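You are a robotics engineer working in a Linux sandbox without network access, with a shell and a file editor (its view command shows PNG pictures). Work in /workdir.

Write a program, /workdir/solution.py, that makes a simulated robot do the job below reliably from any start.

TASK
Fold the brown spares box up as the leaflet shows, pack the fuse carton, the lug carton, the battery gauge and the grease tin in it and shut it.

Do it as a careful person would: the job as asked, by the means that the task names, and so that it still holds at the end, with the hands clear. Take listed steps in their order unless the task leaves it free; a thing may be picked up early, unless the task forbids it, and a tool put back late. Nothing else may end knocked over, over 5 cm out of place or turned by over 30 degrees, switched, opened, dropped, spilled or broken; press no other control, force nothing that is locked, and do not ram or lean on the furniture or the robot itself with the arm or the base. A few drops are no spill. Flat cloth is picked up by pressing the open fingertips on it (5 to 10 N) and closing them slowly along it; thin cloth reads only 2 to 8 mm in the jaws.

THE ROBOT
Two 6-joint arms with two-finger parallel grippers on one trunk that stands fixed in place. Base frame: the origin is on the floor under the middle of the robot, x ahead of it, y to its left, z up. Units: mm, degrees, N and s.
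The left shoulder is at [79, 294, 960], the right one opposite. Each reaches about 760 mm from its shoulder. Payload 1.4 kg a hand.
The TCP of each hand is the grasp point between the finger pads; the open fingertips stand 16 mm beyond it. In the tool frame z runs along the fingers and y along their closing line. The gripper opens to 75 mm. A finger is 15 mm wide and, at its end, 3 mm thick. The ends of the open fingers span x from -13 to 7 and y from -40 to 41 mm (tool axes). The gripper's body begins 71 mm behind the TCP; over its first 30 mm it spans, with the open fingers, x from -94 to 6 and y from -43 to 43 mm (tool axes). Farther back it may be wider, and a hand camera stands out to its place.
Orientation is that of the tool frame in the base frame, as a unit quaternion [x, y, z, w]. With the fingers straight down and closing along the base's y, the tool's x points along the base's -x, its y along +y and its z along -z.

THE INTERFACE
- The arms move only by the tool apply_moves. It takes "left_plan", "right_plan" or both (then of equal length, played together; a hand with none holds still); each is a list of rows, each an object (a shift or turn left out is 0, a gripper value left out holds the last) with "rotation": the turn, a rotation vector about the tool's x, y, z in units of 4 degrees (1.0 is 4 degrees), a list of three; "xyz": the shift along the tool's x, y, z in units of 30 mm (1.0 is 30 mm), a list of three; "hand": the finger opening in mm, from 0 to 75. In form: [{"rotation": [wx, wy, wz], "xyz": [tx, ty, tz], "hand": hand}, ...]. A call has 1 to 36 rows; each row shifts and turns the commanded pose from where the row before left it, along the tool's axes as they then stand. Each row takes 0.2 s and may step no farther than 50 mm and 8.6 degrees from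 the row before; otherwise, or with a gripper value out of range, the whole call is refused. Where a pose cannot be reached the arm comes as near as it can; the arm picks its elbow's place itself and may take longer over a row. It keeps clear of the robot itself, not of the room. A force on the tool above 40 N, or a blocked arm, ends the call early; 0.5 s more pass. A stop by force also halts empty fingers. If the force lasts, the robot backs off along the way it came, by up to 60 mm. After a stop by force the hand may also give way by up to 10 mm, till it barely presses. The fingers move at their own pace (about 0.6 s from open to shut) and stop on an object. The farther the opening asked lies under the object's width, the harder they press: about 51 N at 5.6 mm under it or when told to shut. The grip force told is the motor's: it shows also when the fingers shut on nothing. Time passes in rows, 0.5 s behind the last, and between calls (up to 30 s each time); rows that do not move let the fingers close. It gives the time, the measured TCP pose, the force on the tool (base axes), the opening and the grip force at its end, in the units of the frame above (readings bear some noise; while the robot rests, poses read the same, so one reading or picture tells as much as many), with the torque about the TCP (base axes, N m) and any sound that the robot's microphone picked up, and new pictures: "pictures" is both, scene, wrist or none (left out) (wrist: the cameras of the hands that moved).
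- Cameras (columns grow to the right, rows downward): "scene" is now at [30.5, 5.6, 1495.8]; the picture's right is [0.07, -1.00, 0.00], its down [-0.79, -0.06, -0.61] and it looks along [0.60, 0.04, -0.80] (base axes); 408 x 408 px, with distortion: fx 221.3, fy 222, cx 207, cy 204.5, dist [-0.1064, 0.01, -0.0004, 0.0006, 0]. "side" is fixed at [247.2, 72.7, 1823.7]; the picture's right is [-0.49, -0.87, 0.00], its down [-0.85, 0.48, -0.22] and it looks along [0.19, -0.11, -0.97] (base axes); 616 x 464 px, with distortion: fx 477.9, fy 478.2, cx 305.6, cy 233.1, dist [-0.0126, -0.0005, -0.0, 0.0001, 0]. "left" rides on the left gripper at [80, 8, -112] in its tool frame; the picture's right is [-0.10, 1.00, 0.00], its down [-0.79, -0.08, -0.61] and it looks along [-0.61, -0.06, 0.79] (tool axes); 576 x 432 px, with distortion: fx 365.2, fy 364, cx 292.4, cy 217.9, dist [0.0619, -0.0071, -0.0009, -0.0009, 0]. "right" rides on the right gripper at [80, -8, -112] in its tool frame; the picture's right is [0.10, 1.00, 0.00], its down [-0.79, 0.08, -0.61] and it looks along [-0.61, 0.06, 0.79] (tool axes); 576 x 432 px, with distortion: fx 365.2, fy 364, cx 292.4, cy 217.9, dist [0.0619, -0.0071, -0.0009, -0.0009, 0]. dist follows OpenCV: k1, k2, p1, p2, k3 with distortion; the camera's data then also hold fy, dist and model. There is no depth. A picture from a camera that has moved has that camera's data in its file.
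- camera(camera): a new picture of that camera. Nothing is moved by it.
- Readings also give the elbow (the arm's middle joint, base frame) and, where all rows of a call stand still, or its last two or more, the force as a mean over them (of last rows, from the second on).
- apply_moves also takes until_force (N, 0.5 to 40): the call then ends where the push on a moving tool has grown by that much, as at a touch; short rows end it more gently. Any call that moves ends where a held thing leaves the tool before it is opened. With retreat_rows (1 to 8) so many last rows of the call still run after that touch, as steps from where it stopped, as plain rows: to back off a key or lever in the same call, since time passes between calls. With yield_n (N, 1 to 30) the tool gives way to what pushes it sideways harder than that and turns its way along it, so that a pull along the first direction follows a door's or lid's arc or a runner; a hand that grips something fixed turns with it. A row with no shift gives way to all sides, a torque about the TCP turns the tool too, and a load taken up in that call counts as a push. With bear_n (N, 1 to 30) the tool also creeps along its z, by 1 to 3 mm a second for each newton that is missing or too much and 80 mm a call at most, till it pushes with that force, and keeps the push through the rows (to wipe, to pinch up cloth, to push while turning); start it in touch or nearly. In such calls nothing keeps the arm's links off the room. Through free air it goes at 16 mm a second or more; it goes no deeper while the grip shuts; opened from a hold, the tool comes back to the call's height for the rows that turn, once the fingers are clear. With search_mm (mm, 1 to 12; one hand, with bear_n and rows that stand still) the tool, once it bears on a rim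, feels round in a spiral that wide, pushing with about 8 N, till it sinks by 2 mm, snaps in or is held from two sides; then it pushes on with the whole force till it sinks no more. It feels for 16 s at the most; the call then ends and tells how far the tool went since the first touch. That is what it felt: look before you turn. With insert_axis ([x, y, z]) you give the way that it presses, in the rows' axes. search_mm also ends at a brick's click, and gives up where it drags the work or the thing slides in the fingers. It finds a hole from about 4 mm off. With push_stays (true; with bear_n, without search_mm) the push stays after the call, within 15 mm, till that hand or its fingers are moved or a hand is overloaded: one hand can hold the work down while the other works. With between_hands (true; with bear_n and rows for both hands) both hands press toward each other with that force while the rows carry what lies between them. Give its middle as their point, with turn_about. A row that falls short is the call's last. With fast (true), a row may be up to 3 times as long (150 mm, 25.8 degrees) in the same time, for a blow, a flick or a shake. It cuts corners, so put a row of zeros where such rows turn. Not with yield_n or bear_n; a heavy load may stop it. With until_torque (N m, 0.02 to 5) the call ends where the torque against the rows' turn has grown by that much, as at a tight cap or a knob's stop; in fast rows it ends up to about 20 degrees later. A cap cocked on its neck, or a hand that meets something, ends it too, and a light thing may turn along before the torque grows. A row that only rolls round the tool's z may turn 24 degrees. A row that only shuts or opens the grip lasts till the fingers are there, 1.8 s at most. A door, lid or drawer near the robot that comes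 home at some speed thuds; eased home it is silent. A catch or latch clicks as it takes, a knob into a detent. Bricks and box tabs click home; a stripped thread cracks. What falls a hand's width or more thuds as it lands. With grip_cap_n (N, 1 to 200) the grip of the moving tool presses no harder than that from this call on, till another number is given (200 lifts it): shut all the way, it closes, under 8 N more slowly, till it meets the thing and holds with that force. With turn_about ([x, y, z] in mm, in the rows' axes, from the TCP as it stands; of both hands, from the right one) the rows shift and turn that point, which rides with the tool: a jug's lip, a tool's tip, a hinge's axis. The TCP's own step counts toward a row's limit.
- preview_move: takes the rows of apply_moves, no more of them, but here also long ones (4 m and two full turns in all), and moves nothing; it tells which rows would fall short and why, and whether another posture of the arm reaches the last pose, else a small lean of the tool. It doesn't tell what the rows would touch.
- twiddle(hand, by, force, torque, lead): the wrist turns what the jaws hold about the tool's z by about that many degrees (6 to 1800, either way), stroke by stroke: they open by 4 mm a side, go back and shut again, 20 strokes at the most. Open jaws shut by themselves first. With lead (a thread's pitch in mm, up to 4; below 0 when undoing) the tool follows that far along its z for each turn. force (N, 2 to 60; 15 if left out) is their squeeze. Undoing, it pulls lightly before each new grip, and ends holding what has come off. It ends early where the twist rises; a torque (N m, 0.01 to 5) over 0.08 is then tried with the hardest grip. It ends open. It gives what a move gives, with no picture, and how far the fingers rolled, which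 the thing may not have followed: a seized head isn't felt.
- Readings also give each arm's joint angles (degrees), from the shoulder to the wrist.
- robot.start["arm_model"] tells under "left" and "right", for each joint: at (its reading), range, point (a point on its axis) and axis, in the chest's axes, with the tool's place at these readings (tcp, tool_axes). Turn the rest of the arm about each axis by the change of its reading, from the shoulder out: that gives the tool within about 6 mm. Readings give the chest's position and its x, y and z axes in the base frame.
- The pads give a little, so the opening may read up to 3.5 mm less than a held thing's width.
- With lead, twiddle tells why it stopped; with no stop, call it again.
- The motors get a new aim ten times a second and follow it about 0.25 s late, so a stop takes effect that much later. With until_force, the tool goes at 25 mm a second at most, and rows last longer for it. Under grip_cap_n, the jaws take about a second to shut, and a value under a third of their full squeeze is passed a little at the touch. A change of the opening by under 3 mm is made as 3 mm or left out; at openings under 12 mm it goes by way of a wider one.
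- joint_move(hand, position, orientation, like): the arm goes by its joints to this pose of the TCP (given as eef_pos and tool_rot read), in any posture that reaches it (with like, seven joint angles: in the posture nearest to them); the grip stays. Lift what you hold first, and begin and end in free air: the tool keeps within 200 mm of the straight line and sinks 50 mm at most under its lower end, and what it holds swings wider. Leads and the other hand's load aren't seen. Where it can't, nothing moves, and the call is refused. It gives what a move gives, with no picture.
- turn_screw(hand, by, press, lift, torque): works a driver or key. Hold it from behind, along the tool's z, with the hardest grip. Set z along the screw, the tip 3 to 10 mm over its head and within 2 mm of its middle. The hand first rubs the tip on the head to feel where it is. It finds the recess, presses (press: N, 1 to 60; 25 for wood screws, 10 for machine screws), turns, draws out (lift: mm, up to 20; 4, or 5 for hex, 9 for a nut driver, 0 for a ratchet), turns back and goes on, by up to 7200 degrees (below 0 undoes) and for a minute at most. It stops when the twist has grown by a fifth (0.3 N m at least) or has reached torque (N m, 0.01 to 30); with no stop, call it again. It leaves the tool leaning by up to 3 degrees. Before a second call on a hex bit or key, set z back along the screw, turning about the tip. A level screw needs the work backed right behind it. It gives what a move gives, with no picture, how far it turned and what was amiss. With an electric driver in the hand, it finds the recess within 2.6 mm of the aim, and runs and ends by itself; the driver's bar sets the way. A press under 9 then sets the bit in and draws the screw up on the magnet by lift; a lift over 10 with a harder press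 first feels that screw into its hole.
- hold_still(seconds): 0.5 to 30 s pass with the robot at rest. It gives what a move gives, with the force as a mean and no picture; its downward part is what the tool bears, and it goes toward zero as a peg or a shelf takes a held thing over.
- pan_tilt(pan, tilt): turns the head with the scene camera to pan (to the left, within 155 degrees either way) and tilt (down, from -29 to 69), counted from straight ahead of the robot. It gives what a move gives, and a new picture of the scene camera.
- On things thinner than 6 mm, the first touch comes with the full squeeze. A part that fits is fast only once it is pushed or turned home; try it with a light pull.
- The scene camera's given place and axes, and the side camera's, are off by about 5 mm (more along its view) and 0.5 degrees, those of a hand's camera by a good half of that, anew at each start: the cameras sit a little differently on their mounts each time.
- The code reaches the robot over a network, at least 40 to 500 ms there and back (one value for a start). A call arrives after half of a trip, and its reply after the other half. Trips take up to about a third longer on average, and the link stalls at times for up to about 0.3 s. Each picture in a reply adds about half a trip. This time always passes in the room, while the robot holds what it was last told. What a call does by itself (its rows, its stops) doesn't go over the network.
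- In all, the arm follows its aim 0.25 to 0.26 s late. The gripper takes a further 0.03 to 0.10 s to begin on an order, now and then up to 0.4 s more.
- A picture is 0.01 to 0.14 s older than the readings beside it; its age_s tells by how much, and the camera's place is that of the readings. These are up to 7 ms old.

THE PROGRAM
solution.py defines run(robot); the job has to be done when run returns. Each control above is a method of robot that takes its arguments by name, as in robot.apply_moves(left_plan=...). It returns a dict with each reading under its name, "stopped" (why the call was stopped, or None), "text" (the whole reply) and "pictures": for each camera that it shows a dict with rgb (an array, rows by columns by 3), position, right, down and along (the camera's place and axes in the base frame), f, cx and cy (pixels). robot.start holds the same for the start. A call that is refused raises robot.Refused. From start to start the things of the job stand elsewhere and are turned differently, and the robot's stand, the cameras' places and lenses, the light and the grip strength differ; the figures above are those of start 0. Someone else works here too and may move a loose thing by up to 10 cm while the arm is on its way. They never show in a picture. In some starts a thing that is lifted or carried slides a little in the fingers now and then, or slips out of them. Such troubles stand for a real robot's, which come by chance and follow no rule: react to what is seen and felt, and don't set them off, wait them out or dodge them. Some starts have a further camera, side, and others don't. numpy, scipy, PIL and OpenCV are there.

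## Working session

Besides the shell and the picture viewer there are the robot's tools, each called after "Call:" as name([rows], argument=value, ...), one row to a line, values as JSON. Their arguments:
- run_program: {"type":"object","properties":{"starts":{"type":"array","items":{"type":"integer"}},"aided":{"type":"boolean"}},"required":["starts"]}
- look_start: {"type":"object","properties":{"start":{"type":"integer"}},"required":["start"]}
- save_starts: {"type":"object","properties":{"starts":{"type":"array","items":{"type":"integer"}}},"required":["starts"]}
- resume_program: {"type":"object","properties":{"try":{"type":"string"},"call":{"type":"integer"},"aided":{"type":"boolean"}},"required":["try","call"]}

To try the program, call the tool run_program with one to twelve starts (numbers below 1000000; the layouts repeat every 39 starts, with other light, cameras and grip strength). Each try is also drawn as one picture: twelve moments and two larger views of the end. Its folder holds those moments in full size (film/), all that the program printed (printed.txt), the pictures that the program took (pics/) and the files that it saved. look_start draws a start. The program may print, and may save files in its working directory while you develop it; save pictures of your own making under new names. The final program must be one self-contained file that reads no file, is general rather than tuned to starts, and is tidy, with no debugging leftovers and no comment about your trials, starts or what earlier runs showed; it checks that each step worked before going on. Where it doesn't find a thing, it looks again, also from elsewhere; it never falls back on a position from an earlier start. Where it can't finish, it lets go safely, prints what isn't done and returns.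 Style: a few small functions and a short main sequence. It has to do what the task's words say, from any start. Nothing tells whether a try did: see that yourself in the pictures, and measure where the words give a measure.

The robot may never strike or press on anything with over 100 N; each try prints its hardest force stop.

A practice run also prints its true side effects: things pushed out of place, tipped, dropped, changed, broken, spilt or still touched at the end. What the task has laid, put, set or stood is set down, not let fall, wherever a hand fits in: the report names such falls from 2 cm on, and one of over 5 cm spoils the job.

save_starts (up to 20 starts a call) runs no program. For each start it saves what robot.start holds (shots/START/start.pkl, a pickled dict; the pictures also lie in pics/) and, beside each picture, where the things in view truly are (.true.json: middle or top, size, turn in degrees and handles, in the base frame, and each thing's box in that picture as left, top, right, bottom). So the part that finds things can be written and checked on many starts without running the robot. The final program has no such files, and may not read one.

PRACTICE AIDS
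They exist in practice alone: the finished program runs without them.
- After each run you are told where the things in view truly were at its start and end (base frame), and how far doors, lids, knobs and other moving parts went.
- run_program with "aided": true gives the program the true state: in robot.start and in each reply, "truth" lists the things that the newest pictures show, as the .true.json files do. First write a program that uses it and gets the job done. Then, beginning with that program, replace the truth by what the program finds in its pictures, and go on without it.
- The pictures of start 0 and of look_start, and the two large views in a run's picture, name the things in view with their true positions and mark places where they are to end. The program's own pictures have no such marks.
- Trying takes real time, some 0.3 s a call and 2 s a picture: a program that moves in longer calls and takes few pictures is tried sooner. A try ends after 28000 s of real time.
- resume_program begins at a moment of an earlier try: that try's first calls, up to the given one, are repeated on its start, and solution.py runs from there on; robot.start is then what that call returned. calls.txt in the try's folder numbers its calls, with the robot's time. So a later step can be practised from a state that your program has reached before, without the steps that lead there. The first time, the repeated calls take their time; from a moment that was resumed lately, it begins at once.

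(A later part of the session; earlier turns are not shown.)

```bash
cd /workdir && cat src/k_items.py src/l_pack.py src/m_work.py src/n_start.py src/z_main.py
```

```text
# ---------------------------------------------------------------- the items
# name: length, width and height; its place in the box (x, y, yaw)

ITEMS = {'fuse carton': ((70, 45, 18), (-38, 33, 90)), 'lug carton': ((65, 48, 20), (38, 35, 90)),
         'battery gauge': ((58, 42, 20), (-35, -29, 0)), 'grease tin': ((50, 50, 19), (37, -27, 90))}


def likeness(view, name, pixel):
    """From -3 to 3: how much each pixel has an item's colour; lettering is filled in."""
    red, green, blue = np.moveaxis(view.rgb / (view.rgb.sum(2, keepdims=True) + 30), 2, 0)
    lime = 2 * green - red - blue - .045
    like = {'fuse carton': (red - green - .17) / .11, 'grease tin': least(lime / .04, (red - green - .015) / .025),
            'lug carton': least(lime / .05, (green - red + .01) / .03),
            'battery gauge': np.log((62 + 33 * (1.5 - abs(red - blue) / .04).clip(0, 1)) / (view.rgb.max(2) + 4)) / .35}[name]
    like, letters = (like + 0 * view.brown).clip(-3, 3).astype(np.float32), np.ones((int(3 / pixel) + 5 | 1,) * 2)
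    return np.maximum(like, cv2.morphologyEx(np.nan_to_num(like, nan=-3), cv2.MORPH_CLOSE, letters))


class Item:
    """A thing to pack, and where it lies."""

    def __init__(self, name, x, y, yaw, floor=TABLE):
        self.name, self.floor, self.size = name, floor, vec(*ITEMS[name][0])
        self.x, self.y, self.yaw = self.place = vec(x, y, yaw)
        self.round = self.size[0] == self.size[1]

    def rim(self):
        """Points round the item's outline, and the way out at each."""
        if self.round:
            out = turned(np.arange(0, 360, 10)[:, None] * EZ)[..., 0]
            return out * self.size[0] / 2, out
        out = np.repeat([EX, EY, -EX, -EY], 9, axis=0)
        return (out + cross(EZ, out) * np.tile(np.linspace(-.85, .85, 9), 4)[:, None]) * self.size / 2, out

    def balls(self):
        rim, out = self.rim()
        return with_radii(placed(self.place[None], rim - 9 * out)[0] + (self.floor + 11) * EZ, 11)

    def fitted(self, view, reach, turn=90):
        """The item where its outline best fits a picture, within a reach of this place, and how well (0 to 1)."""
        pixel, turn = norm(view.t - (self.x, self.y, self.floor)) / view.f[0], 0 if self.round else turn
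        like, (rim, out), best = likeness(view, self.name, pixel), self.rim(), self.place
        for part in (1, .3, .1, .03):
            steps = np.linspace(-part, part, 13 if part == 1 else 7)
            tried = best + np.array(list(itertools.product(reach * steps, reach * steps, np.unique(turn * steps))))
            P, n = placed(tried, rim) + self.floor * EZ, placed(tried, out, True)
            P[..., 2] += self.size[2] * (dot(view.t - P, n) < 0)
            d = max(pixel, reach * part / 6, 1)
            inner, near_in, near_out, outer = (sample(like, view.pixels(P + k * d * n)) for k in (-1.3, -.5, .5, 1.3))
            fit = least(inner + .7, (inner - outer) / 1.3, .8).clip(-.3) + .2 * (near_in - near_out).clip(-1, 1)
            score = np.nan_to_num(fit, nan=.3).mean(1)
            best = tried[score.argmax()]
        return Item(self.name, *best, self.floor), score.max()

    def width(self, turn):
        return self.size[int(turn % 180 == 0)]

    def turns(self, width=None):
        """The hand's turns against the item at which the jaws can take it, or take it across this width."""
        return [turn for turn in range(0, 360, 30 if self.round else 90)
                if self.width(turn) < 66 and width in (None, self.width(turn))]

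    def grasp(self, way, spare=0, up=0):
        """The hand about the item: turned against it, tilted about the closing line, and wider by spare."""
        turn, tilt = way
        R = turned((self.yaw + turn) * EZ) @ turned(tilt * EY) @ DOWN
        contact = vec(self.x, self.y, self.floor + 11.5 + 4 * abs(sind(tilt)) + up)
        return Step(contact - R @ vec(-1, 0, 9), R, min(75, self.width(turn) + spare))


def spot_item(view, name, allowed):
    """The best place for an item anywhere on these cells of the table, and how well it fits there."""
    like = likeness(view, name, (view.t[2] - TABLE) / view.f[0])
    like = np.nan_to_num(sample(like, view.pixels(GRID + 14 * EZ)) + .3).clip(0, 1)
    like = cv2.morphologyEx(like, cv2.MORPH_CLOSE, np.ones((7, 7)))
    score, found = (2 * cv2.blur(like, (11, 11)) - 1.5 * cv2.blur(like, (27, 27))) * allowed, []
    for _ in range(5):
        i, j = np.unravel_index(score.argmax(), score.shape)
        found.append(Item(name, *GRID[i, j, :2], 0).fitted(view, 18))
        score[max(i - 12, 0):i + 13, max(j - 12, 0):j + 13] = 0
    return max(found, key=lambda option: option[1])


def find_item(views, table, name, last):
    """An item where it was last seen, or else anywhere in these views; None if it is not seen."""
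    options = itertools.chain((last.fitted(view, 12, 30) for view in views[:1] if last),
                              (spot_item(view, name, table.before_leaflet(GRID)) for view in views))
    return next((item for item, fit in options if fit > .66), None)
def other_items(world, item):
    return np.array([other.balls() for other in world.items.values() if other.name != item.name])


def grasp_rooms(world, item, ways):
    """The room that each arm has to take or set down an item in each of these ways."""
    steps = stack([stack([item.grasp(way, 24, up) for up in (0, 75)]) for way in ways])
    others, hands = other_items(world, item), hand_balls(*steps.parts[:3])
    fixed = 3 * np.minimum(world.box.gap(hands, world.box.flat()), gap(hands, others) + 2)
    return np.array([np.minimum(fixed, arm_room(world, arm, steps, items=others)).min(-1) for arm in world.arms])


def pick(world, arm, name, ways):
    """Take an item in the best of these ways, and lift it."""
    for _ in range(4):
        item = world.items[name]
        rooms = grasp_rooms(world, item, ways)[world.arms.index(arm)]
        if rooms.max() < 0:
            break
        way = ways[rooms.argmax()]
        travel(world, arm, item.grasp(way, 40, 75))
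        seen = world.look_at(arm, item)
        if norm((seen.place - item.place) * (1, 1, .5)) < 20:
            arm.go(seen.grasp(way, 24, 25), pace=15)
            arm.go(seen.grasp(way, 24), pace=5)
            arm.grip = 22
            arm.wait(7)
            arm.go(seen.grasp(way, 0, 75), pace=10)
            check_grip(arm, item, way)
            arm.taken = world.items.pop(name), way
            return
    raise Trouble('the %s could not be picked up' % name)


def check_grip(arm, item, way):
    if abs(arm.width + 1 - item.width(way[0])) > 5:
        raise Trouble('the %s is not in the fingers' % item.name)


def lowers(arm, item, way, up):
    """Whether a held item comes down freely to this height over a place."""
    arm.go(item.grasp(way, 0, up), pace=6)
    check_grip(arm, item, way)
    print(' v%.0f' % (arm.pose().p[2] - arm.step.p[2]), end='')
    return arm.pose().p[2] < arm.step.p[2] + 8


def set_down(arm, item, way):
    """Lower a held item till it stands, and let go."""
    arm.go(item.grasp(way, 0, 4), pace=8)
    lowers(arm, item, way, -3)
    arm.grip, arm.taken = 0, None
    arm.go(item.grasp(way, 10), pace=3)
    arm.wait(2)
    arm.go(item.grasp(way, 10, 30), item.grasp(way, 10, 75), pace=12)


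def put_down(world, arm, item, way):
    check_grip(arm, item, way)
    travel(world, arm, item.grasp(way, 0, 75), 25)
    set_down(arm, item, way)


class Pack(Task):
    """Lower an item into the box where there is most room, and slide it back to its place."""
    touches, TILTS = ['base'], (0, 15, -15, 30, -30)

    def __init__(self, world, name, after):
        self.world, self.name, self.after = world, name, after
        self.item = self.berth(Box(0, 0, 0))
        self.ways = [(.2 * abs(tilt), (turn - self.item.yaw, tilt)) for turn in (90, 270) for tilt in self.TILTS]

    def __str__(self):
        return 'packing the ' + self.name

    def done(self, box):
        return self.name in self.world.packed

    def berth(self, box, short=0):
        x, y, yaw = ITEMS[self.name][1]
        return Item(self.name, *box.at(x, y - short)[:2], box.yaw + yaw, TABLE + 2 * HALF)

    def path(self, box, way):
        return [self.berth(box, short).grasp(way, 10, up) for short, up in ((8, 75), (8, 30), (0, 0))]

    def picks(self, way):
        return [(turn, way[1]) for turn in self.item.turns(self.item.width(way[0]))]

    def limits(self, world, places):
        box, body = world.box.moved(0, 0, 0), [name for name in PANELS if 'back' not in lineage(name)]
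        by_lid = [box.gap(hand_balls(*self.path(box, way)[-1].parts[:3]), body) - 8 for _, way in self.ways]
        picking = [grasp_rooms(world, world.items[self.name], self.picks(way)).max(1) for _, way in self.ways]
        return np.minimum(np.transpose(picking), 2 * np.array(by_lid))

    def awkward(self, item, need=AMPLE):
        return grasp_rooms(self.world, item, self.picks(self.ways[0][1])).max() < need

    def holds_already(self, item):
        """Whether the item lies in the box: at its place, or where no hand can get at it."""
        box = self.world.box
        place = ((vec(item.x, item.y, 0) - box.t) @ box.R)[:2]
        near = (abs(place - self.item.place[:2] - (0, 3)) < 12).all()
        return (abs(place) < (85, 62)).all() and (near or self.awkward(item, ENOUGH))

    def enter(self, arm, box, way):
        """Find a way down between the front wall and what is packed; gives the item's place at the bottom."""
        short = 22 if self.item.y > 0 else 8
        for _ in range(4):
            place = self.berth(box, short)
            arm.go(place.grasp(way, 0, 60), pace=12)
            if not lowers(arm, place, way, 30):
                short -= 7
            elif not lowers(arm, place, way, 4):
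                short += 7
            else:
                return self.berth(box, short - 8 if self.item.y < 0 else 0)
            arm.go(place.grasp(way, 0, 60), pace=12)
        raise Trouble('the %s does not go into the box' % self.name)

    def do(self, world, arm, way, _):
        pick(world, arm, self.name, self.picks(way))
        travel(world, arm, self.path(world.box, way)[0], 25)
        place = self.enter(arm, world.look(arm), way)
        set_down(arm, place, way)
        arm.go(place.grasp(way, 40, 75))
        seen, fit = place.fitted(HandView(arm), 20, 20)
        print(' packed', ((seen.place - place.place) @ world.box.R).round(), '%.2f' % fit, end='')
        if fit > .42 and self.holds_already(seen):
            world.packed.add(self.name)
        elif fit > .42:
            world.items[self.name] = seen


def set_aside(world, arm, ways, there, way):
    pick(world, arm, there.name, ways)
    put_down(world, arm, there, way)
    park(world, arm)


def drawing_near(world, item):
    """A move that draws an item toward an arm and away from the box, or None."""
    top, root = vec(item.x, item.y, TABLE + item.size[2]), ROOTS['left' if item.y > world.box.y else 'right']
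    shifts, others = 80 * turned(np.arange(0, 360, 20)[:, None] * EZ)[..., 0], other_items(world, item)
    ends = with_radii(top + shifts, 40)[:, None]
    merit = least(world.box.gap(ends), gap(ends, others) + 50, top[0] + shifts[:, 0] - world.table.edge, 110)
    shift = shifts[np.argmax(merit - norm(top + shifts - root).clip(480))]
    grip = best_tow(world, top[None], shift, others)
    return grip and partial(tow, world, *grip, shift)


def clearing(world, item, path):
    """A move that takes an item within easy reach and out of the way of the box on this path, or None."""
    ways = [(turn, tilt) for turn in item.turns() for tilt in (0, 15, -15, 30, -30, 45, -45)]
    rooms = grasp_rooms(world, item, ways)
    if rooms.max() < ENOUGH:
        return drawing_near(world, item)
    i, k = np.unravel_index((rooms - [.3 * abs(tilt) for _, tilt in ways] + 99 * (rooms >= ENOUGH)).argmax(), rooms.shape)
    arm, ways = world.arms[i], [(turn, ways[k][1]) for turn in item.turns(item.width(ways[k][0]))]
    spots = GRID[::8, ::8][world.free[::8, ::8]]
    clear = world.box.moved(0, 0, 0).gap(unplaced(path, with_radii(spots, 46)[None])[:, :, None]).min(0)
    clear = np.minimum(clear, gap(with_radii(spots, 0)[:, None], other_items(world, item)))
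    merit = np.minimum(clear, 150) + .3 * abs(spots[:, 1]) - abs(norm((spots - arm.root)[:, :2]) - 380)
    for need, spot in itertools.product((AMPLE, ENOUGH), [spots[k] for k in np.argsort(-merit) if clear[k] > 55][:15]):
        for yaw in range(0, 180, 30):
            there = Item(item.name, *spot[:2], yaw)
            room = grasp_rooms(world, there, ways)[i]
            if room.max() > need and (need < AMPLE or not Pack(world, item.name, []).awkward(there)):
                return partial(set_aside, world, arm, ways, there, ways[room.argmax()])


def all_tasks(world):
    lifts = [Pinch(('side', s), 48, 35, 24) for s in (1, -1)]
    sides = [Wall(lift.name, 82, [lift], .8, 2) for lift in lifts]
    ears = [Ear((name, s), 78, sides) for name in ('front ear', 'back ear') for s in (1, -1)]
    top = TopPinch(ears)
    front = Roll([top])
    starts = [Pinch(name, 39.2, 33, 15, [front]) for name in (('wing', 1), ('wing', -1), 'flap')]
    wings = [Wall(start.name, 82, [start], 1, 20) for start in starts[:2]]
    lift = Lift(starts + wings)
    back = Raise([lift])
    packs = [Pack(world, name, [back]) for name in list(ITEMS)[:2]]
    packs += [Pack(world, name, [behind]) for name, behind in zip(list(ITEMS)[2:], packs)]
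    return lifts + sides + ears + [top, front] + starts + wings + [lift, back] + packs + [Shut(packs)]
# ---------------------------------------------------------------- the job

class World:
    """The robot, and what it knows of the things before it."""

    def __init__(self, robot):
        self.robot, self.arms = robot, [Arm(robot, side) for side in ROOTS]
        for arm in self.arms:
            arm.pair = self.arms
        self.gains = self.head = self.table = self.box = self.free = None
        self.items, self.packed, self.heading, self.before, self.rng = {}, set(), [], {}, np.random.default_rng(0)

    def other(self, arm):
        return self.arms[arm is self.arms[0]]

    def view(self, arm=None):
        """A new picture of a hand's camera, or else the head's, with the arms blanked out."""
        view = HandView(arm) if arm else View(shoot(self.robot, 'scene'), self.gains)
        view.table_edge = self.table.edge
        if self.head and not arm:
            view.R, view.t = self.head
        for other in self.arms:
            if other is not arm:
                view.hide(other.balls(other.pose()))
        return view

    def views(self):
        return [self.view()] + [self.view(arm) for arm in self.arms]

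    def more_views(self):
        """Pictures from hands held over the box."""
        views = []
        for arm in self.arms:
            for step in viewpoints(self, arm, 3):
                travel(self, arm, step)
                views.append(self.view(arm))
            park(self, arm)
        return views

    def survey(self):
        """Find the box, its folds and the items anew, with the arms parked."""
        views = self.views()
        box = find_box(views, self.table, self.box, self.before) or find_box(self.views(), self.table, self.box, self.before)
        if not box:
            raise Trouble('the box cannot be made out')
        self.box, self.before = box, {}
        for name in [name for name in ITEMS if name not in self.packed]:
            last = self.items.get(name)
            item = find_item(views, self.table, name, last) or last or find_item(self.more_views(), self.table, name, last)
            if not item:
                raise Trouble('the %s is nowhere to be seen' % name)
            self.items[name] = item
            if Pack(self, name, []).holds_already(item):
                self.packed.add(self.items.pop(name).name)
        self.free = free_cells(views[0], self.table, self.item_balls())

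    def look(self, arm):
        """The box's place as a hand close to it sees it."""
        raised = {name: 2 for name, angle in self.box.angles.items() if abs(angle) > 3}
        seen = fit_box([self.view(arm)], self.box, (2.5, .6), (1, .2), raised, (24, 16, 10, 6, 4, 3))
        if agrees(seen):
            self.box = self.box.moved(*seen.place)
        elif not agrees(fit_box([self.view()], self.box, (1, .3), (1, .1), reaches=(2, 2))):
            raise Trouble('the box is not where it was')
        return self.box

    def look_at(self, arm, item):
        """Where a loose item lies, as the hand over it sees it."""
        view = HandView(arm)
        seen, fit = item.fitted(view, 24, 45)
        if fit < .7:
            seen, fit = spot_item(view, item.name, norm(GRID[..., :2] - item.place[:2]) < 150)
        print(' look_at', (seen.place - item.place).round(), '%.2f' % fit, end='')
        if fit < .55:
            del self.items[item.name]
            raise Trouble('the %s is not where it was' % item.name)
        self.items[item.name] = seen = Item(item.name, seen.x, seen.y, item.yaw + wrap(2 * (seen.yaw - item.yaw)) / 2 * (not item.round))
        return seen

    def item_balls(self):
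        return np.array([(item.x, item.y, TABLE - 8, 46) for item in self.items.values()]).reshape(-1, 4)


def go_home(world):
    """From the start's posture, straight to where the arms are parked."""
    paths = {arm: np.linspace(arm.angles(arm.step), arm.angles(arm.home), 9)[1:] for arm in world.arms}
    play({arm: [Step(*chain(arm.root, q)[:2], 75) for q in path] for arm, path in paths.items()}, 32)


def let_go(world):
    """Put back what is carried, open the hands, lift them clear and park them."""
    for arm in world.arms:
        if arm.taken:
            with suppress(Trouble):
                put_down(world, arm, *arm.taken)
            arm.taken = None
        if norm(arm.step.p - arm.home.p) > 10:
            arm.grip, opening = 0, min(75, arm.width + 16 * (arm.width > 1))
            for distance, pace in ((0, 12), (25, 12), (25, 30)):
                with suppress(Trouble):
                    arm.go(arm.step.back(distance).but(.4 * distance * EZ, opening), pace=pace)
    park(world, *world.arms)


def perform(world, task, i, k, hold):
    arm, holder = world.arms[i], world.arms[1 - i]
    world.heading, task.tried = [], task.tried + ((i, k),)
    world.before = {name: world.box.angles[name] for name in task.result}
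    if hold:
        press_down(world, holder, hold)
    task.do(world, arm, task.ways[k][1], hold)
    world.box = world.box.bent(task.result)
    park(world, arm)
    if holder.step.force.any():
        lift_off(holder)
    park(world, holder)


def moves(world, tasks):
    """What could be done next, best first: a task that is due, or moving a thing so that one can be done."""
    due, start = [task for task in tasks if task.ready()], vec(*world.box.place)
    for task in due:
        plan = best_plan(world, world.box, task, ENOUGH)
        yield plan and partial(perform, world, task, *plan)
    for task in due:
        if isinstance(task, Pack) and task.awkward(world.items[task.name]):
            yield clearing(world, world.items[task.name], start[None])
    routes, shoves = Routes(world), []
    kept = [1] if world.heading and 25 < routes.far[1] < np.inf else []
    for k in itertools.chain(kept, itertools.islice(good_places(world, tasks, routes), 14)):
        path = routes.path(k)
        move, part = sliding(world, path) or (None, None)
        if move:
            rooms = lying_room(world, part)[2]
            blocking = list(itertools.compress(world.items.values(), (rooms[1:] < 0).any(0) | (rooms[-1] < 40)))
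            world.heading = [path[-1]] if blocking or len(part) < len(path) else []
            yield clearing(world, blocking[0], path[::-2]) if blocking else move
            shoves.append(move)
    world.heading = []
    yield from shoves


def unfinished(world, tasks):
    """The tasks that are neither seen to be done nor overtaken by a later one that is."""
    for task in reversed(tasks):
        task.finished = task.done(world.box) or any(later.finished for later in tasks if task in later.after)
    return [task for task in tasks if not task.finished]


def work(world, tasks):
    """Look, do the next thing that is due, and look again; what goes wrong is tried anew."""
    for _ in range(120):
        world.survey()
        pending = unfinished(world, tasks)
        if not pending or any(len(task.tried) >= task.tries for task in pending):
            return
        move = next(filter(None, moves(world, pending)), None)
        if not move:
            raise Trouble('the arms cannot reach for ' + str(pending[0]))
        note(world, move)
        try:
            move()
        except Trouble as trouble:
            print(' again:', trouble, end='')
            let_go(world)
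def find_blank(world):
    """Find the flat blank in the head's picture, and set that camera's pose by it."""
    for _ in range(3):
        world.head = None
        view = world.view()
        rough = locate(view, world.table, Box(400, 0, 0), range(-180, 180, 3))
        world.box = fit_box([view], rough, (10, 3), (5, .5), reaches=(8, 6, 4, 3, 3))
        world.head = view.R, view.t
        if agrees(world.box) and world.box.support > 120:
            return
    raise Trouble('the blank is not to be seen')


def prepare(world):
    """Find the table, the blank and the items, and learn where the arms truly are."""
    picture = shoot(world.robot, 'scene')
    world.gains = white_balance(picture)
    world.table = Table(View(picture, world.gains))
    find_blank(world)
    view = world.view()
    world.items = {name: item for name in ITEMS for item in [find_item([view], world.table, name, None)] if item}
    for arm in world.arms:
        arm.gains = white_balance(shoot(world.robot, arm.side))
        for _ in range(3):
            lay = vec(*world.box.place)
            misfit = calibrate(world, arm)
            world.box = find_box([world.view()], world.table, world.box, {}) or world.box
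            if misfit < 1.5 and slide_length(lay, vec(*world.box.place)) < 6:
                break
        else:
            raise Trouble('the %s arm could not be calibrated' % arm.side)
def run(robot):
    world = World(robot)
    tasks = all_tasks(world)
    try:
        go_home(world)
        prepare(world)
        work(world, tasks)
    except Trouble as trouble:
        print('Stopped:', trouble)
    try:
        let_go(world)
    except Trouble as trouble:
        print('The arms could not be parked:', trouble)
    left = [str(task) for task in tasks if not task.finished]
    print('Not done: ' + ', '.join(left) if left else 'The box is folded, packed and shut.')
```

```bash
cd /workdir && cat src/d_see.py src/e_find.py src/h_cal.py
```

```text
# ---------------------------------------------------------------- pictures

SEEN_TIP = vec(5.7, 2, 16)


def sample(image, uv):
    """The image at these pixel places; not a number outside it."""
    if not uv.size:
        return np.zeros(uv.shape[:-1])
    flat = uv.astype(np.float32).reshape(-1, uv.shape[-2], 2)
    parts = [cv2.remap(image, u[..., 0], u[..., 1], cv2.INTER_LINEAR, borderMode=cv2.BORDER_CONSTANT,
                       borderValue=(np.nan,) * 4) for u in np.array_split(flat, len(flat) // 30000 + 1)]
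    return np.concatenate(parts).reshape(uv.shape[:-1] + image.shape[2:])


def shoot(robot, camera):
    return robot.camera(camera=camera)['pictures'][camera]


class View:
    """A picture with its lens and its camera's pose (R, t) in the base frame."""
    table_edge = -np.inf

    def __init__(self, picture, gains=1):
        self.f = vec(picture['f'], picture.get('fy', picture['f']))
        self.c = vec(picture['cx'], picture['cy'])
        self.dist = vec(*picture.get('dist', [0] * 5))
        u, _, v = np.linalg.svd(np.array([picture['right'], picture['down'], picture['along']], float).T)
        self.R, self.t = u @ v, vec(*picture['position'])
        self.rgb = cv2.GaussianBlur((picture['rgb'] * gains).astype(np.float32), (0, 0), .7)
        self.brown = (self.rgb[..., 0] - self.rgb[..., 2]) / (self.rgb.sum(2) + 30)
        self.shade = np.log(self.rgb.sum(2) + 30)

    def lens(self, Y):
        z = np.maximum(Y[..., 2], 1)
        x, y = Y[..., 0] / z, Y[..., 1] / z
        r2 = np.minimum(x * x + y * y, 2.5)
        k1, k2, p1, p2, k3 = self.dist
        g = 1 + r2 * (k1 + r2 * (k2 + r2 * k3))
        return np.stack([x * g + 2 * p1 * x * y + p2 * (r2 + 2 * x * x),
                         y * g + p1 * (r2 + 2 * y * y) + 2 * p2 * x * y], -1) * self.f + self.c

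    def pixels(self, X):
        return self.lens((X - self.t) @ self.R)

    def rays(self, uv):
        K = np.array([[self.f[0], 0, self.c[0]], [0, self.f[1], self.c[1]], [0, 0, 1]])
        n = cv2.undistortPointsIter(np.array(uv, float).reshape(-1, 1, 2), K, self.dist, None, None, (3, 30, 1e-9))
        return np.c_[n[:, 0], np.ones(len(n))] @ self.R.T

    def on_level(self, uv, z):
        rays = self.rays(uv)
        return self.t + rays * ((z - self.t[2]) / rays[:, 2:])

    def hide(self, balls):
        """Blank out what these balls cover."""
        depth, mask = (balls[:, :3] - self.t) @ self.R[:, 2], np.zeros(self.brown.shape, np.uint8)
        for (u, v), r, z in zip(self.pixels(balls[:, :3]), balls[:, 3], depth):
            if z > 40:
                cv2.circle(mask, (int(u), int(v)), int((1.2 * r + 10) * self.f[0] / z), 1, -1)
        self.rgb[mask > 0] = self.brown[mask > 0] = np.nan


class HandView(View):
    """A new picture of an arm's own camera, with the fingers masked."""

    def __init__(self, arm):
        super().__init__(shoot(arm.robot, arm.side), arm.gains)
        R = self.R @ arm.camera[0].T
        self.q = joints(ROOTS[arm.side], self.t - R @ arm.camera[1], R)
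        self.arm, self.torque, self.slack, self.width = arm, arm.torque, arm.slack, arm.width
        self.place()
        R, t = self.mounted()
        hand = np.zeros(self.brown.shape, np.uint8)
        finger = np.array([(8, -2, 18), (8, 5, 18), (-12, -2, 18), (-12, 5, 18), (8, -2, -70), (8, 30, -70),
                           (-90, -2, -70), (-90, 15, -70)]) + vec(0, self.width / 2, 0)
        for part in (finger, finger * vec(1, -1, 1), np.array(list(itertools.product((8, -94), (-70, 70), (-66, -90))))):
            cv2.fillConvexPoly(hand, cv2.convexHull(self.lens((part - t) @ R).astype(np.int32)), 1)
        self.brown[cv2.dilate(hand, np.ones((9, 9), np.uint8)) > 0] = np.nan

    def mounted(self):
        return turned(self.arm.mount[3:]) @ self.arm.camera[0], self.arm.camera[1] + self.arm.mount[:3]

    def modelled(self):
        p, R = chain(self.arm.root, self.q + self.arm.joint_error(self.q, self.torque, self.slack))[:2]
        Q, t = self.mounted()
        return R @ Q, p + R @ t

    def place(self):
        self.R, self.t = self.modelled()

    def tip_pixels(self):
        R, t = self.mounted()
        tip = SEEN_TIP + vec(0, self.width / 2, 0)
        return self.lens((np.array([tip, tip * vec(1, -1, 1)]) - t) @ R)


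def rough_match(view, box, span=30, turn=8, step=3):
    """Shift and turn a view over the table until the flat blank's outline fits; gives the score."""
    xs, ys = np.arange(-220, 220, 1.5), np.arange(-260, 390, 1.5)
    grid = box.t + np.stack([*np.meshgrid(xs, ys), np.full((len(ys), len(xs)), 2.)], -1) @ box.R.T
    top = sample(view.brown, view.pixels(grid))
    top[(grid - view.t) @ view.R[:, 2] < 20] = np.nan
    top = cv2.GaussianBlur(np.nan_to_num(np.clip(top / .06, -1, 1)).astype(np.float32), (0, 0), 1)
    rim = box.contours(view.t)[0] & (EDGE_PANEL > 0)
    P, out, eye = EDGE_AT[rim][::2, :2], EDGE_OUT[rim][::2, :2], (view.t - box.t) @ box.R
    d = np.arange(-span, span + .1, step)
    shifts, tried = np.stack(np.meshgrid(d, d), -1).reshape(-1, 1, 2), []
    for a in np.arange(-turn, turn + .1, 1.5):
        Q = turned(a * EZ)[:2, :2]
        inner, outer = (sample(top, ((P + k * out - eye[:2]) @ Q.T + eye[:2] + shifts - (xs[0], ys[0])) / 1.5)
                        for k in (-3, 3))
        score = np.nansum(np.minimum(inner, -outer).clip(-.5, 1) - .5 * (-inner).clip(0, 1), 1)
        score -= .03 * np.hypot(*shifts[:, 0].T) + .1 * abs(a)
        tried.append((score.max(), a, *shifts[score.argmax(), 0]))
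    score, a, dx, dy = max(tried)
    view.R, view.t = turned(-a * EZ) @ view.R, view.t - turned(-a * EZ) @ box.way(dx, dy)
    return score


class Edges:
    """Where the box's edges are found in a view, within a reach (pixels) of where they should be."""

    def __init__(self, view, box, reach, skip=()):
        P, out, normal = box.edges()
        clear, over = box.contours(view.t, view.table_edge)
        wanted = np.array([not set(skip) & set(lineage(name)) for name in PANELS])[EDGE_PANEL]
        index = np.nonzero((clear | over) & wanted & ((P - view.t) @ view.R[:, 2] > 30))[0]
        P, out, normal, clear = P[index], out[index], normal[index], clear[index]
        face = -HALF * np.sign(dot(view.t - P, normal) * dot(view.t - P, out))[:, None]
        uv, along, outward = view.pixels(P + normal * face + np.stack([0 * out, cross(out, normal), out]))
        n = unit((along - uv)[:, ::-1] * (1, -1))
        n *= np.sign(dot(outward - uv, n))[:, None]
        s = np.arange(-reach - 3, reach + 3.1)
        brown, shade = (sample(image, uv[:, None] + s[:, None] * n[:, None]) for image in (view.brown, view.shade))
        inner, outer, s = (brown[:, :-6] + brown[:, 1:-5]) / 2, (brown[:, 6:] + brown[:, 5:-1]) / 2, s[3:-3]
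        drop = np.where(clear[:, None], (outer < .02) * (brown[:, 2:-4] - brown[:, 4:-2]) / .04,
                        abs(shade[:, 2:-4] - shade[:, 4:-2]) / .12)
        drop = np.nan_to_num(drop * (inner > .04))
        k, i = (drop * (1 - .3 * (s / reach) ** 2)).argmax(1), np.arange(len(P))
        good = (drop[i, k] > 1) & (k > 0) & (k < len(s) - 1)
        k = k.clip(1, len(s) - 2)
        a, b, c = drop[i, k - 1], drop[i, k], drop[i, k + 1]
        off = s[k] + np.clip((a - c) / (2 * (a - 2 * b + c) - 1e-9), -1, 1)
        self.view, self.index, self.face, self.n = view, index[good], face[good], n[good]
        self.seen, self.weight = (uv + off[:, None] * n)[good], np.where(clear, 1, .4)[good]
        inner, outer = inner[:, reach], outer[:, reach]
        shown = np.isfinite(inner + outer)
        self.found, self.wrong = (good & clear).sum(), (~good & ((inner < -.04) | clear & (abs(outer - .2) < .12))).sum()
        merit = np.where(good, 1 - .5 * (off / reach) ** 2, -.3 - .7 * (inner < 0) - .3 * clear * (outer > .04))
        self.score = (merit * np.where(clear, 1, .6) * norm(along - uv) * norm(P - view.t) / view.f[0])[shown].sum()

    def misfit(self, edges):
        P, _, normal = (part[self.index] for part in edges)
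        return dot(self.view.pixels(P + normal * self.face) - self.seen, self.n)


def fit_box(views, box, loose, slack, creases={}, reaches=(6, 4, 3, 3), skip=()):
    """Fit the box's place (loose: mm, degrees), some creases and the views' poses (slack) to the card's edges."""
    spread = np.r_[loose[0], loose, list(creases.values()), np.tile(np.repeat(slack, 3), len(views))]
    poses, x = [(view.R, view.t) for view in views], np.zeros(len(spread))

    def state(x):
        place, angles, moves = np.split(x * spread, (3, 3 + len(creases)))
        for view, (R, t), move in zip(views, poses, moves.reshape(-1, 6)):
            view.R, view.t = turned(move[3:]) @ R, t + move[:3]
        return Box(*(box.place + place), {**box.angles, **{n: box.angles[n] + d for n, d in zip(creases, angles)}})

    def misfit(x):
        edges = state(x).edges()
        return np.concatenate([match.misfit(edges) for match in matches])
    for reach in reaches:
        guess = state(x)
        matches = [Edges(view, guess, reach, skip) for view in views]
        r = misfit(x)
        J = np.array([(misfit(x + e / 100) - r) * 100 for e in np.eye(len(x))]).T
        for _ in range(3):
            w = .25 * np.concatenate([match.weight for match in matches]) / (1 + (4 * r / reach) ** 2)
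            H = J.T @ (J * w[:, None]) + np.eye(len(x))
            x = x - np.linalg.solve(H, J.T @ (w * r) + x)
            r = misfit(x)
    found = state(x)
    found.support, found.wrong = np.sum([(match.found, match.wrong) for match in matches], axis=0)
    found.doubt = np.linalg.inv(H) * np.outer(spread, spread)
    return found


def agrees(fit):
    return fit.wrong < 12 + .4 * fit.support


def fingertips(views):
    """Where the two open fingers end in a hand's pictures, or None."""
    image, found = np.percentile([v.rgb.max(2) for v in views], 70, axis=0).astype(np.float32), []
    for u, v in views[0].tip_pixels().astype(int) - 30:
        patch = cv2.resize(image[v:v + 60, u:u + 60], None, fx=4, fy=4, interpolation=cv2.INTER_CUBIC)
        dark = patch < (np.percentile(patch, 2) + np.median(patch[:40])) / 2
        _, labels = cv2.connectedComponents(dark.astype(np.uint8))
        low = labels[-1][labels[-1] > 0]
        ys, xs = np.nonzero(labels == np.bincount(low).argmax()) if len(low) else ([0], [0])
        end = xs[ys < min(ys) + 12] if min(ys) > 4 else [0]
        if not 8 < np.ptp(end) < 44:
            return None
        found.append((u + (end.mean() + .5) / 4 - .5, v + ys.min() / 4 - .5))
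    return np.array(found)
# ---------------------------------------------------------------- finding things in the head camera's picture

CELL = 4
GRID = np.stack(np.meshgrid(np.arange(0, 1100, CELL), np.arange(-800, 800, CELL), [TABLE], indexing='ij'), -1)[:, :, 0]


def white_balance(picture):
    """The gains that give the table its usual blue in a camera's picture."""
    view = View(picture)
    seen = sample(view.rgb, view.pixels(GRID[90:160, 70:330])).reshape(-1, 3) + 1
    tint = seen[:, 0] / seen[:, 2]
    return vec(72, 90, 111) / np.median(seen[tint <= np.nanpercentile(tint, 50)], axis=0)


class Table:
    """The table's near edge and the leaflet that stands on it."""

    def __init__(self, view):
        blue = np.nan_to_num(sample(view.brown, view.pixels(GRID[:, 75:-75])) / -.08).clip(0, 1).mean(1)
        self.edge = GRID[2 + np.argmax(blue[4:150] - blue[:146]), 0, 0] + 10
        pale, along, found = np.log(view.rgb.min(2) + 5), np.arange(-400, 600, 10), []
        xs = self.edge + np.arange(270, 560, CELL)
        for angle in np.arange(-21, 21.1, 1.5):
            R = turned(angle * EZ)
            line = xs[:, None, None] * EX + along[:, None] * R[:, 1] + TABLE * EZ
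            (p0, b0), (p1, b1), (_, b2) = ([sample(image, view.pixels(line + d * R[:, 0])) for image in (pale, view.brown)]
                                           for d in (-8, 10, 25))
            foot = np.nan_to_num(least((p1 - p0) / .7, 1.5 - abs(b1) / .07, 1.5 - abs(b2) / .07), nan=.2).clip(0, 1)
            score = cv2.blur(foot, (41, 1))
            i, j = np.unravel_index(score.argmax(), score.shape)
            found.append((score[i, j], angle, *line[i, j]))
        self.score, angle, *foot = max(found)
        self.foot, self.R = np.array(foot), turned(angle * EZ)

    def leaflet_gap(self, balls):
        behind, along, up = np.moveaxis((balls[..., :3] - self.foot) @ self.R, -1, 0)
        return (-least(behind - .35 * up, 225 - abs(along), 290 - up) - balls[..., 3]).min(-1)

    def before_leaflet(self, points):
        """Which points of the table's top no part of the leaflet covers in the picture."""
        behind, along, _ = np.moveaxis((points - self.foot) @ self.R, -1, 0)
        return (points[..., 0] > self.edge) & (points[..., 0] < self.edge + 660) & (
            (behind < 0) | (abs(along) > 225 + .45 * behind))


def free_cells(view, table, items):
    """The cells with nothing round them but bare table and these items."""
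    bare = (sample(view.brown, view.pixels(GRID)) < -.035) | (gap(with_radii(GRID, 10)[:, :, None], items) < 0)
    bare &= table.before_leaflet(GRID - 10 * EX)
    return cv2.blur(bare.astype(np.float32), (23, 23), borderType=cv2.BORDER_CONSTANT) > .985


def locate(view, table, guess, turns):
    """The box's rough place: where its outline, turned by one of these angles, best covers the brown."""
    brown = np.nan_to_num(sample(view.brown, view.pixels(GRID)) / .06 - .5).clip(-1, 1)
    brown = np.where(table.before_leaflet(GRID), brown, np.minimum(brown, 0)).astype(np.float32)
    brown, half, found = np.pad(brown, 90), 90, []
    for turn in turns:
        box, shape = guess.moved(guess.x, guess.y, guess.yaw + turn), np.zeros((2 * half + 1,) * 2, np.uint8)
        for name in PANELS:
            ray = box.outline(name) - view.t
            seen = view.t + ray * (TABLE - view.t[2]) / ray[:, 2:] - box.t
            cv2.fillConvexPoly(shape, (seen[:, 1::-1] / CELL + half).round().astype(np.int32), 1)
        pattern = 2 * shape.astype(np.float32) - cv2.dilate(shape, np.ones((9, 9), np.uint8))
        score = cv2.matchTemplate(brown, pattern, cv2.TM_CCORR) / abs(pattern).sum()
        i, j = np.unravel_index(score.argmax(), score.shape)
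        found.append((score[i, j], *GRID[i, j, :2], box.yaw))
    return guess.moved(*max(found)[1:])


def match(views, box, reach=4, skip=()):
    return sum(Edges(view, box, reach, skip).score for view in views)


def refolded(views, box, ranges):
    """The box with some creases at those angles of their ranges that match the views best."""
    turns = [(name, None) for name in ranges] + [(PANELS[name][0], name) for name in ranges if PANELS[name][0] in ranges]
    for span in (150, 30, 10)[:1 + 2 * (len(turns) > 1)]:
        for name, child in turns:
            now, (low, high) = box.angles, np.clip(ranges[name], -3 - 45 * ('ear' in title(name)), 112)
            changes = [d for d in range(-span, span + 1, 5) if low < now[name] + d < high]
            tried = [(d, box.bent({name: now[name] + d, **({child: now[child] - d} if child else {})})) for d in changes]
            box = max(tried, key=lambda option: match(views, option[1]) - .1 * abs(option[0]), default=(0, box))[1]
    return box


def settled(views, guess, skip):
    views = list(map(copy, views))
    box = fit_box(views, guess, (10, 3), (1, .2), reaches=(16, 10, 6, 4, 3), skip=skip)
    return match(views, box, 3, skip), box, views


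def find_box(views, table, guess, before):
    """The box in these views (the head's first), or None; before holds the earlier angles of the creases in doubt."""
    for span in (21, 180):
        rough = locate(views[0], table, guess, range(-span, span + 1, 3))
        _, box, seen = max((settled(views, start, before) for start in (guess, rough)), key=lambda option: option[0])
        ranges = {name: np.sort((angle, guess.angles[name])) + vec(-span, span + 14) for name, angle in before.items()}
        box = max((refolded(seen, start, ranges) for start in (box, box.bent(before))[:1 + (len(before) > 1)]),
                  key=partial(match, seen))
        limbs = {lineage(name)[-2] for name in before}
        raised = {name: angle for name, angle in box.angles.items() if abs(angle) > 3}
        box = fit_box(seen, box, (3, 1), (1, .2), {n: 3 for n in {**raised, **before} if limbs & set(lineage(n))})
        if agrees(box):
            return box
        before = {**{name: guess.angles[name] for name in raised}, **before}
# ---------------------------------------------------------------- calibration on the flat blank

def viewpoints(world, arm, count, tries=5000):
    """Varied poses from which the hand's camera sees much of the blank's outline."""
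    rng, box, P = np.random.default_rng(0), world.box, world.box.edges()[0][world.box.contours(ROOTS['left'])[0]][::2]
    R = turned(turned(rng.uniform(0, 360, (tries, 1)) * EZ)[..., 0] * rng.uniform(0, 42, (tries, 1))) @ DOWN
    R = R @ turned(rng.uniform(0, 360, (tries, 1)) * EZ)
    p = box.t + rng.uniform((-170, -210, 80), (170, 330, 160), (tries, 3)) @ box.R.T
    steps = Step(p, R, np.full(tries, 75.), 0 * p, 0 * p)
    steps = steps[arm_room(world, arm, steps) > 22]
    Y = (P - (steps.p + steps.R @ arm.camera[1])[:, None]) @ steps.R @ arm.camera[0]
    seen = (abs(Y[..., 0]) < .72 * Y[..., 2]) & (abs(Y[..., 1] + .3 * Y[..., 2]) < .25 * Y[..., 2]) & (Y[..., 2] < 380)
    balls, other = arm.balls(steps, HAND_OUTLINE), world.other(arm)
    free = ((balls[..., 2] - balls[..., 3]).min(-1) > TABLE + 55) & (gap(balls, other.balls(other.step)) > 70)
    free &= box.gap(balls) > 50
    found = [k for k in np.nonzero(free & (seen.sum(1) > 35))[0] if np.linalg.eigvalsh(np.cov(P[seen[k], :2].T))[0] > 400]
    if len(found) < count:
        raise Trouble('the blank is out of reach')
    steps, merit = steps[found], seen[found].sum(1) / 5
    q = arm.angles(steps) * vec(2, 2, 2, 1, 1, .6)
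    far, chosen = norm(q[:, None] - q), [merit.argmax()]
    while len(chosen) < count:
        chosen.append(np.argmax(far[chosen].min(0) + merit))
    order = [chosen.pop(0)]
    while chosen:
        order.append(chosen.pop(np.argmin(far[order[-1], chosen])))
    return [steps[k] for k in order]


def sighting(view, box, rough):
    """A view's true pose, found from the flat blank, with its weight matrix; None if too little fits."""
    view.place()
    if rough:
        rough_match(view, box)
    fit = fit_box([view], box, (0, 0), (15, 5), reaches=(14, 10, 6, 4, 3, 3))
    spread = fit.doubt[3:, 3:] + np.diag(np.repeat((.6, .15), 3) ** 2)
    return (view, view.R, view.t, np.linalg.cholesky(np.linalg.inv(spread)).T) if fit.support > 55 else None


def adjust(arm, sightings, tips=None):
    """Fit an arm's joint offsets, give, camera mount and root to the sightings; gives the median misfit."""
    spread = np.r_[.7, 1, 1, 3, 3, 3, 0, .03, .05, .1, .1, 0, 3, 3, 3, .4, .4, .4, 12, 8, 5]

    def misfit(x):
        arm.offset, flex, arm.mount, shift = np.split(x * spread, (6, 12, 18))
        arm.flex, arm.root, r = FLEX + flex, ROOTS[arm.side] + shift, [x]
        for view, R, t, W in sightings:
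            Q, p = view.modelled()
            r.append(W @ np.r_[p - t, turn_of(Q @ R.T)])
        if tips is not None:
            r.append((sightings[0][0].tip_pixels() - tips).ravel() / 1.2)
        return np.concatenate(r)
    x = least_squares(misfit, np.zeros(len(spread)), loss='soft_l1', f_scale=2, max_nfev=15).x
    return np.median(abs(misfit(x)[len(x):])) if sightings else np.inf


def calibrate(world, arm):
    """Learn where an arm truly is from its camera's views of the flat blank."""
    box, views, sightings, lags = world.box, [], [], []
    for step in viewpoints(world, arm, 12):
        try:
            travel(world, arm, step)
        except Trouble:
            continue
        views.append(HandView(arm))
        lags.append(arm.q - arm.wish + arm.droop)
        arm.droop = np.mean(lags, axis=0)
        sightings += filter(None, [sighting(views[-1], box, rough=True)])
        adjust(arm, sightings)
        arm.step = Step(*chain(arm.root, arm.aim + arm.joint_error(arm.aim, 0, 0))[:2], 75)
    park(world, arm)
    for rough in (True, False):
        sightings = list(filter(None, (sighting(view, box, rough) for view in views)))
        misfit = adjust(arm, sightings, fingertips(views) if sightings else None)
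    return misfit if len(sightings) > 5 else np.inf
```

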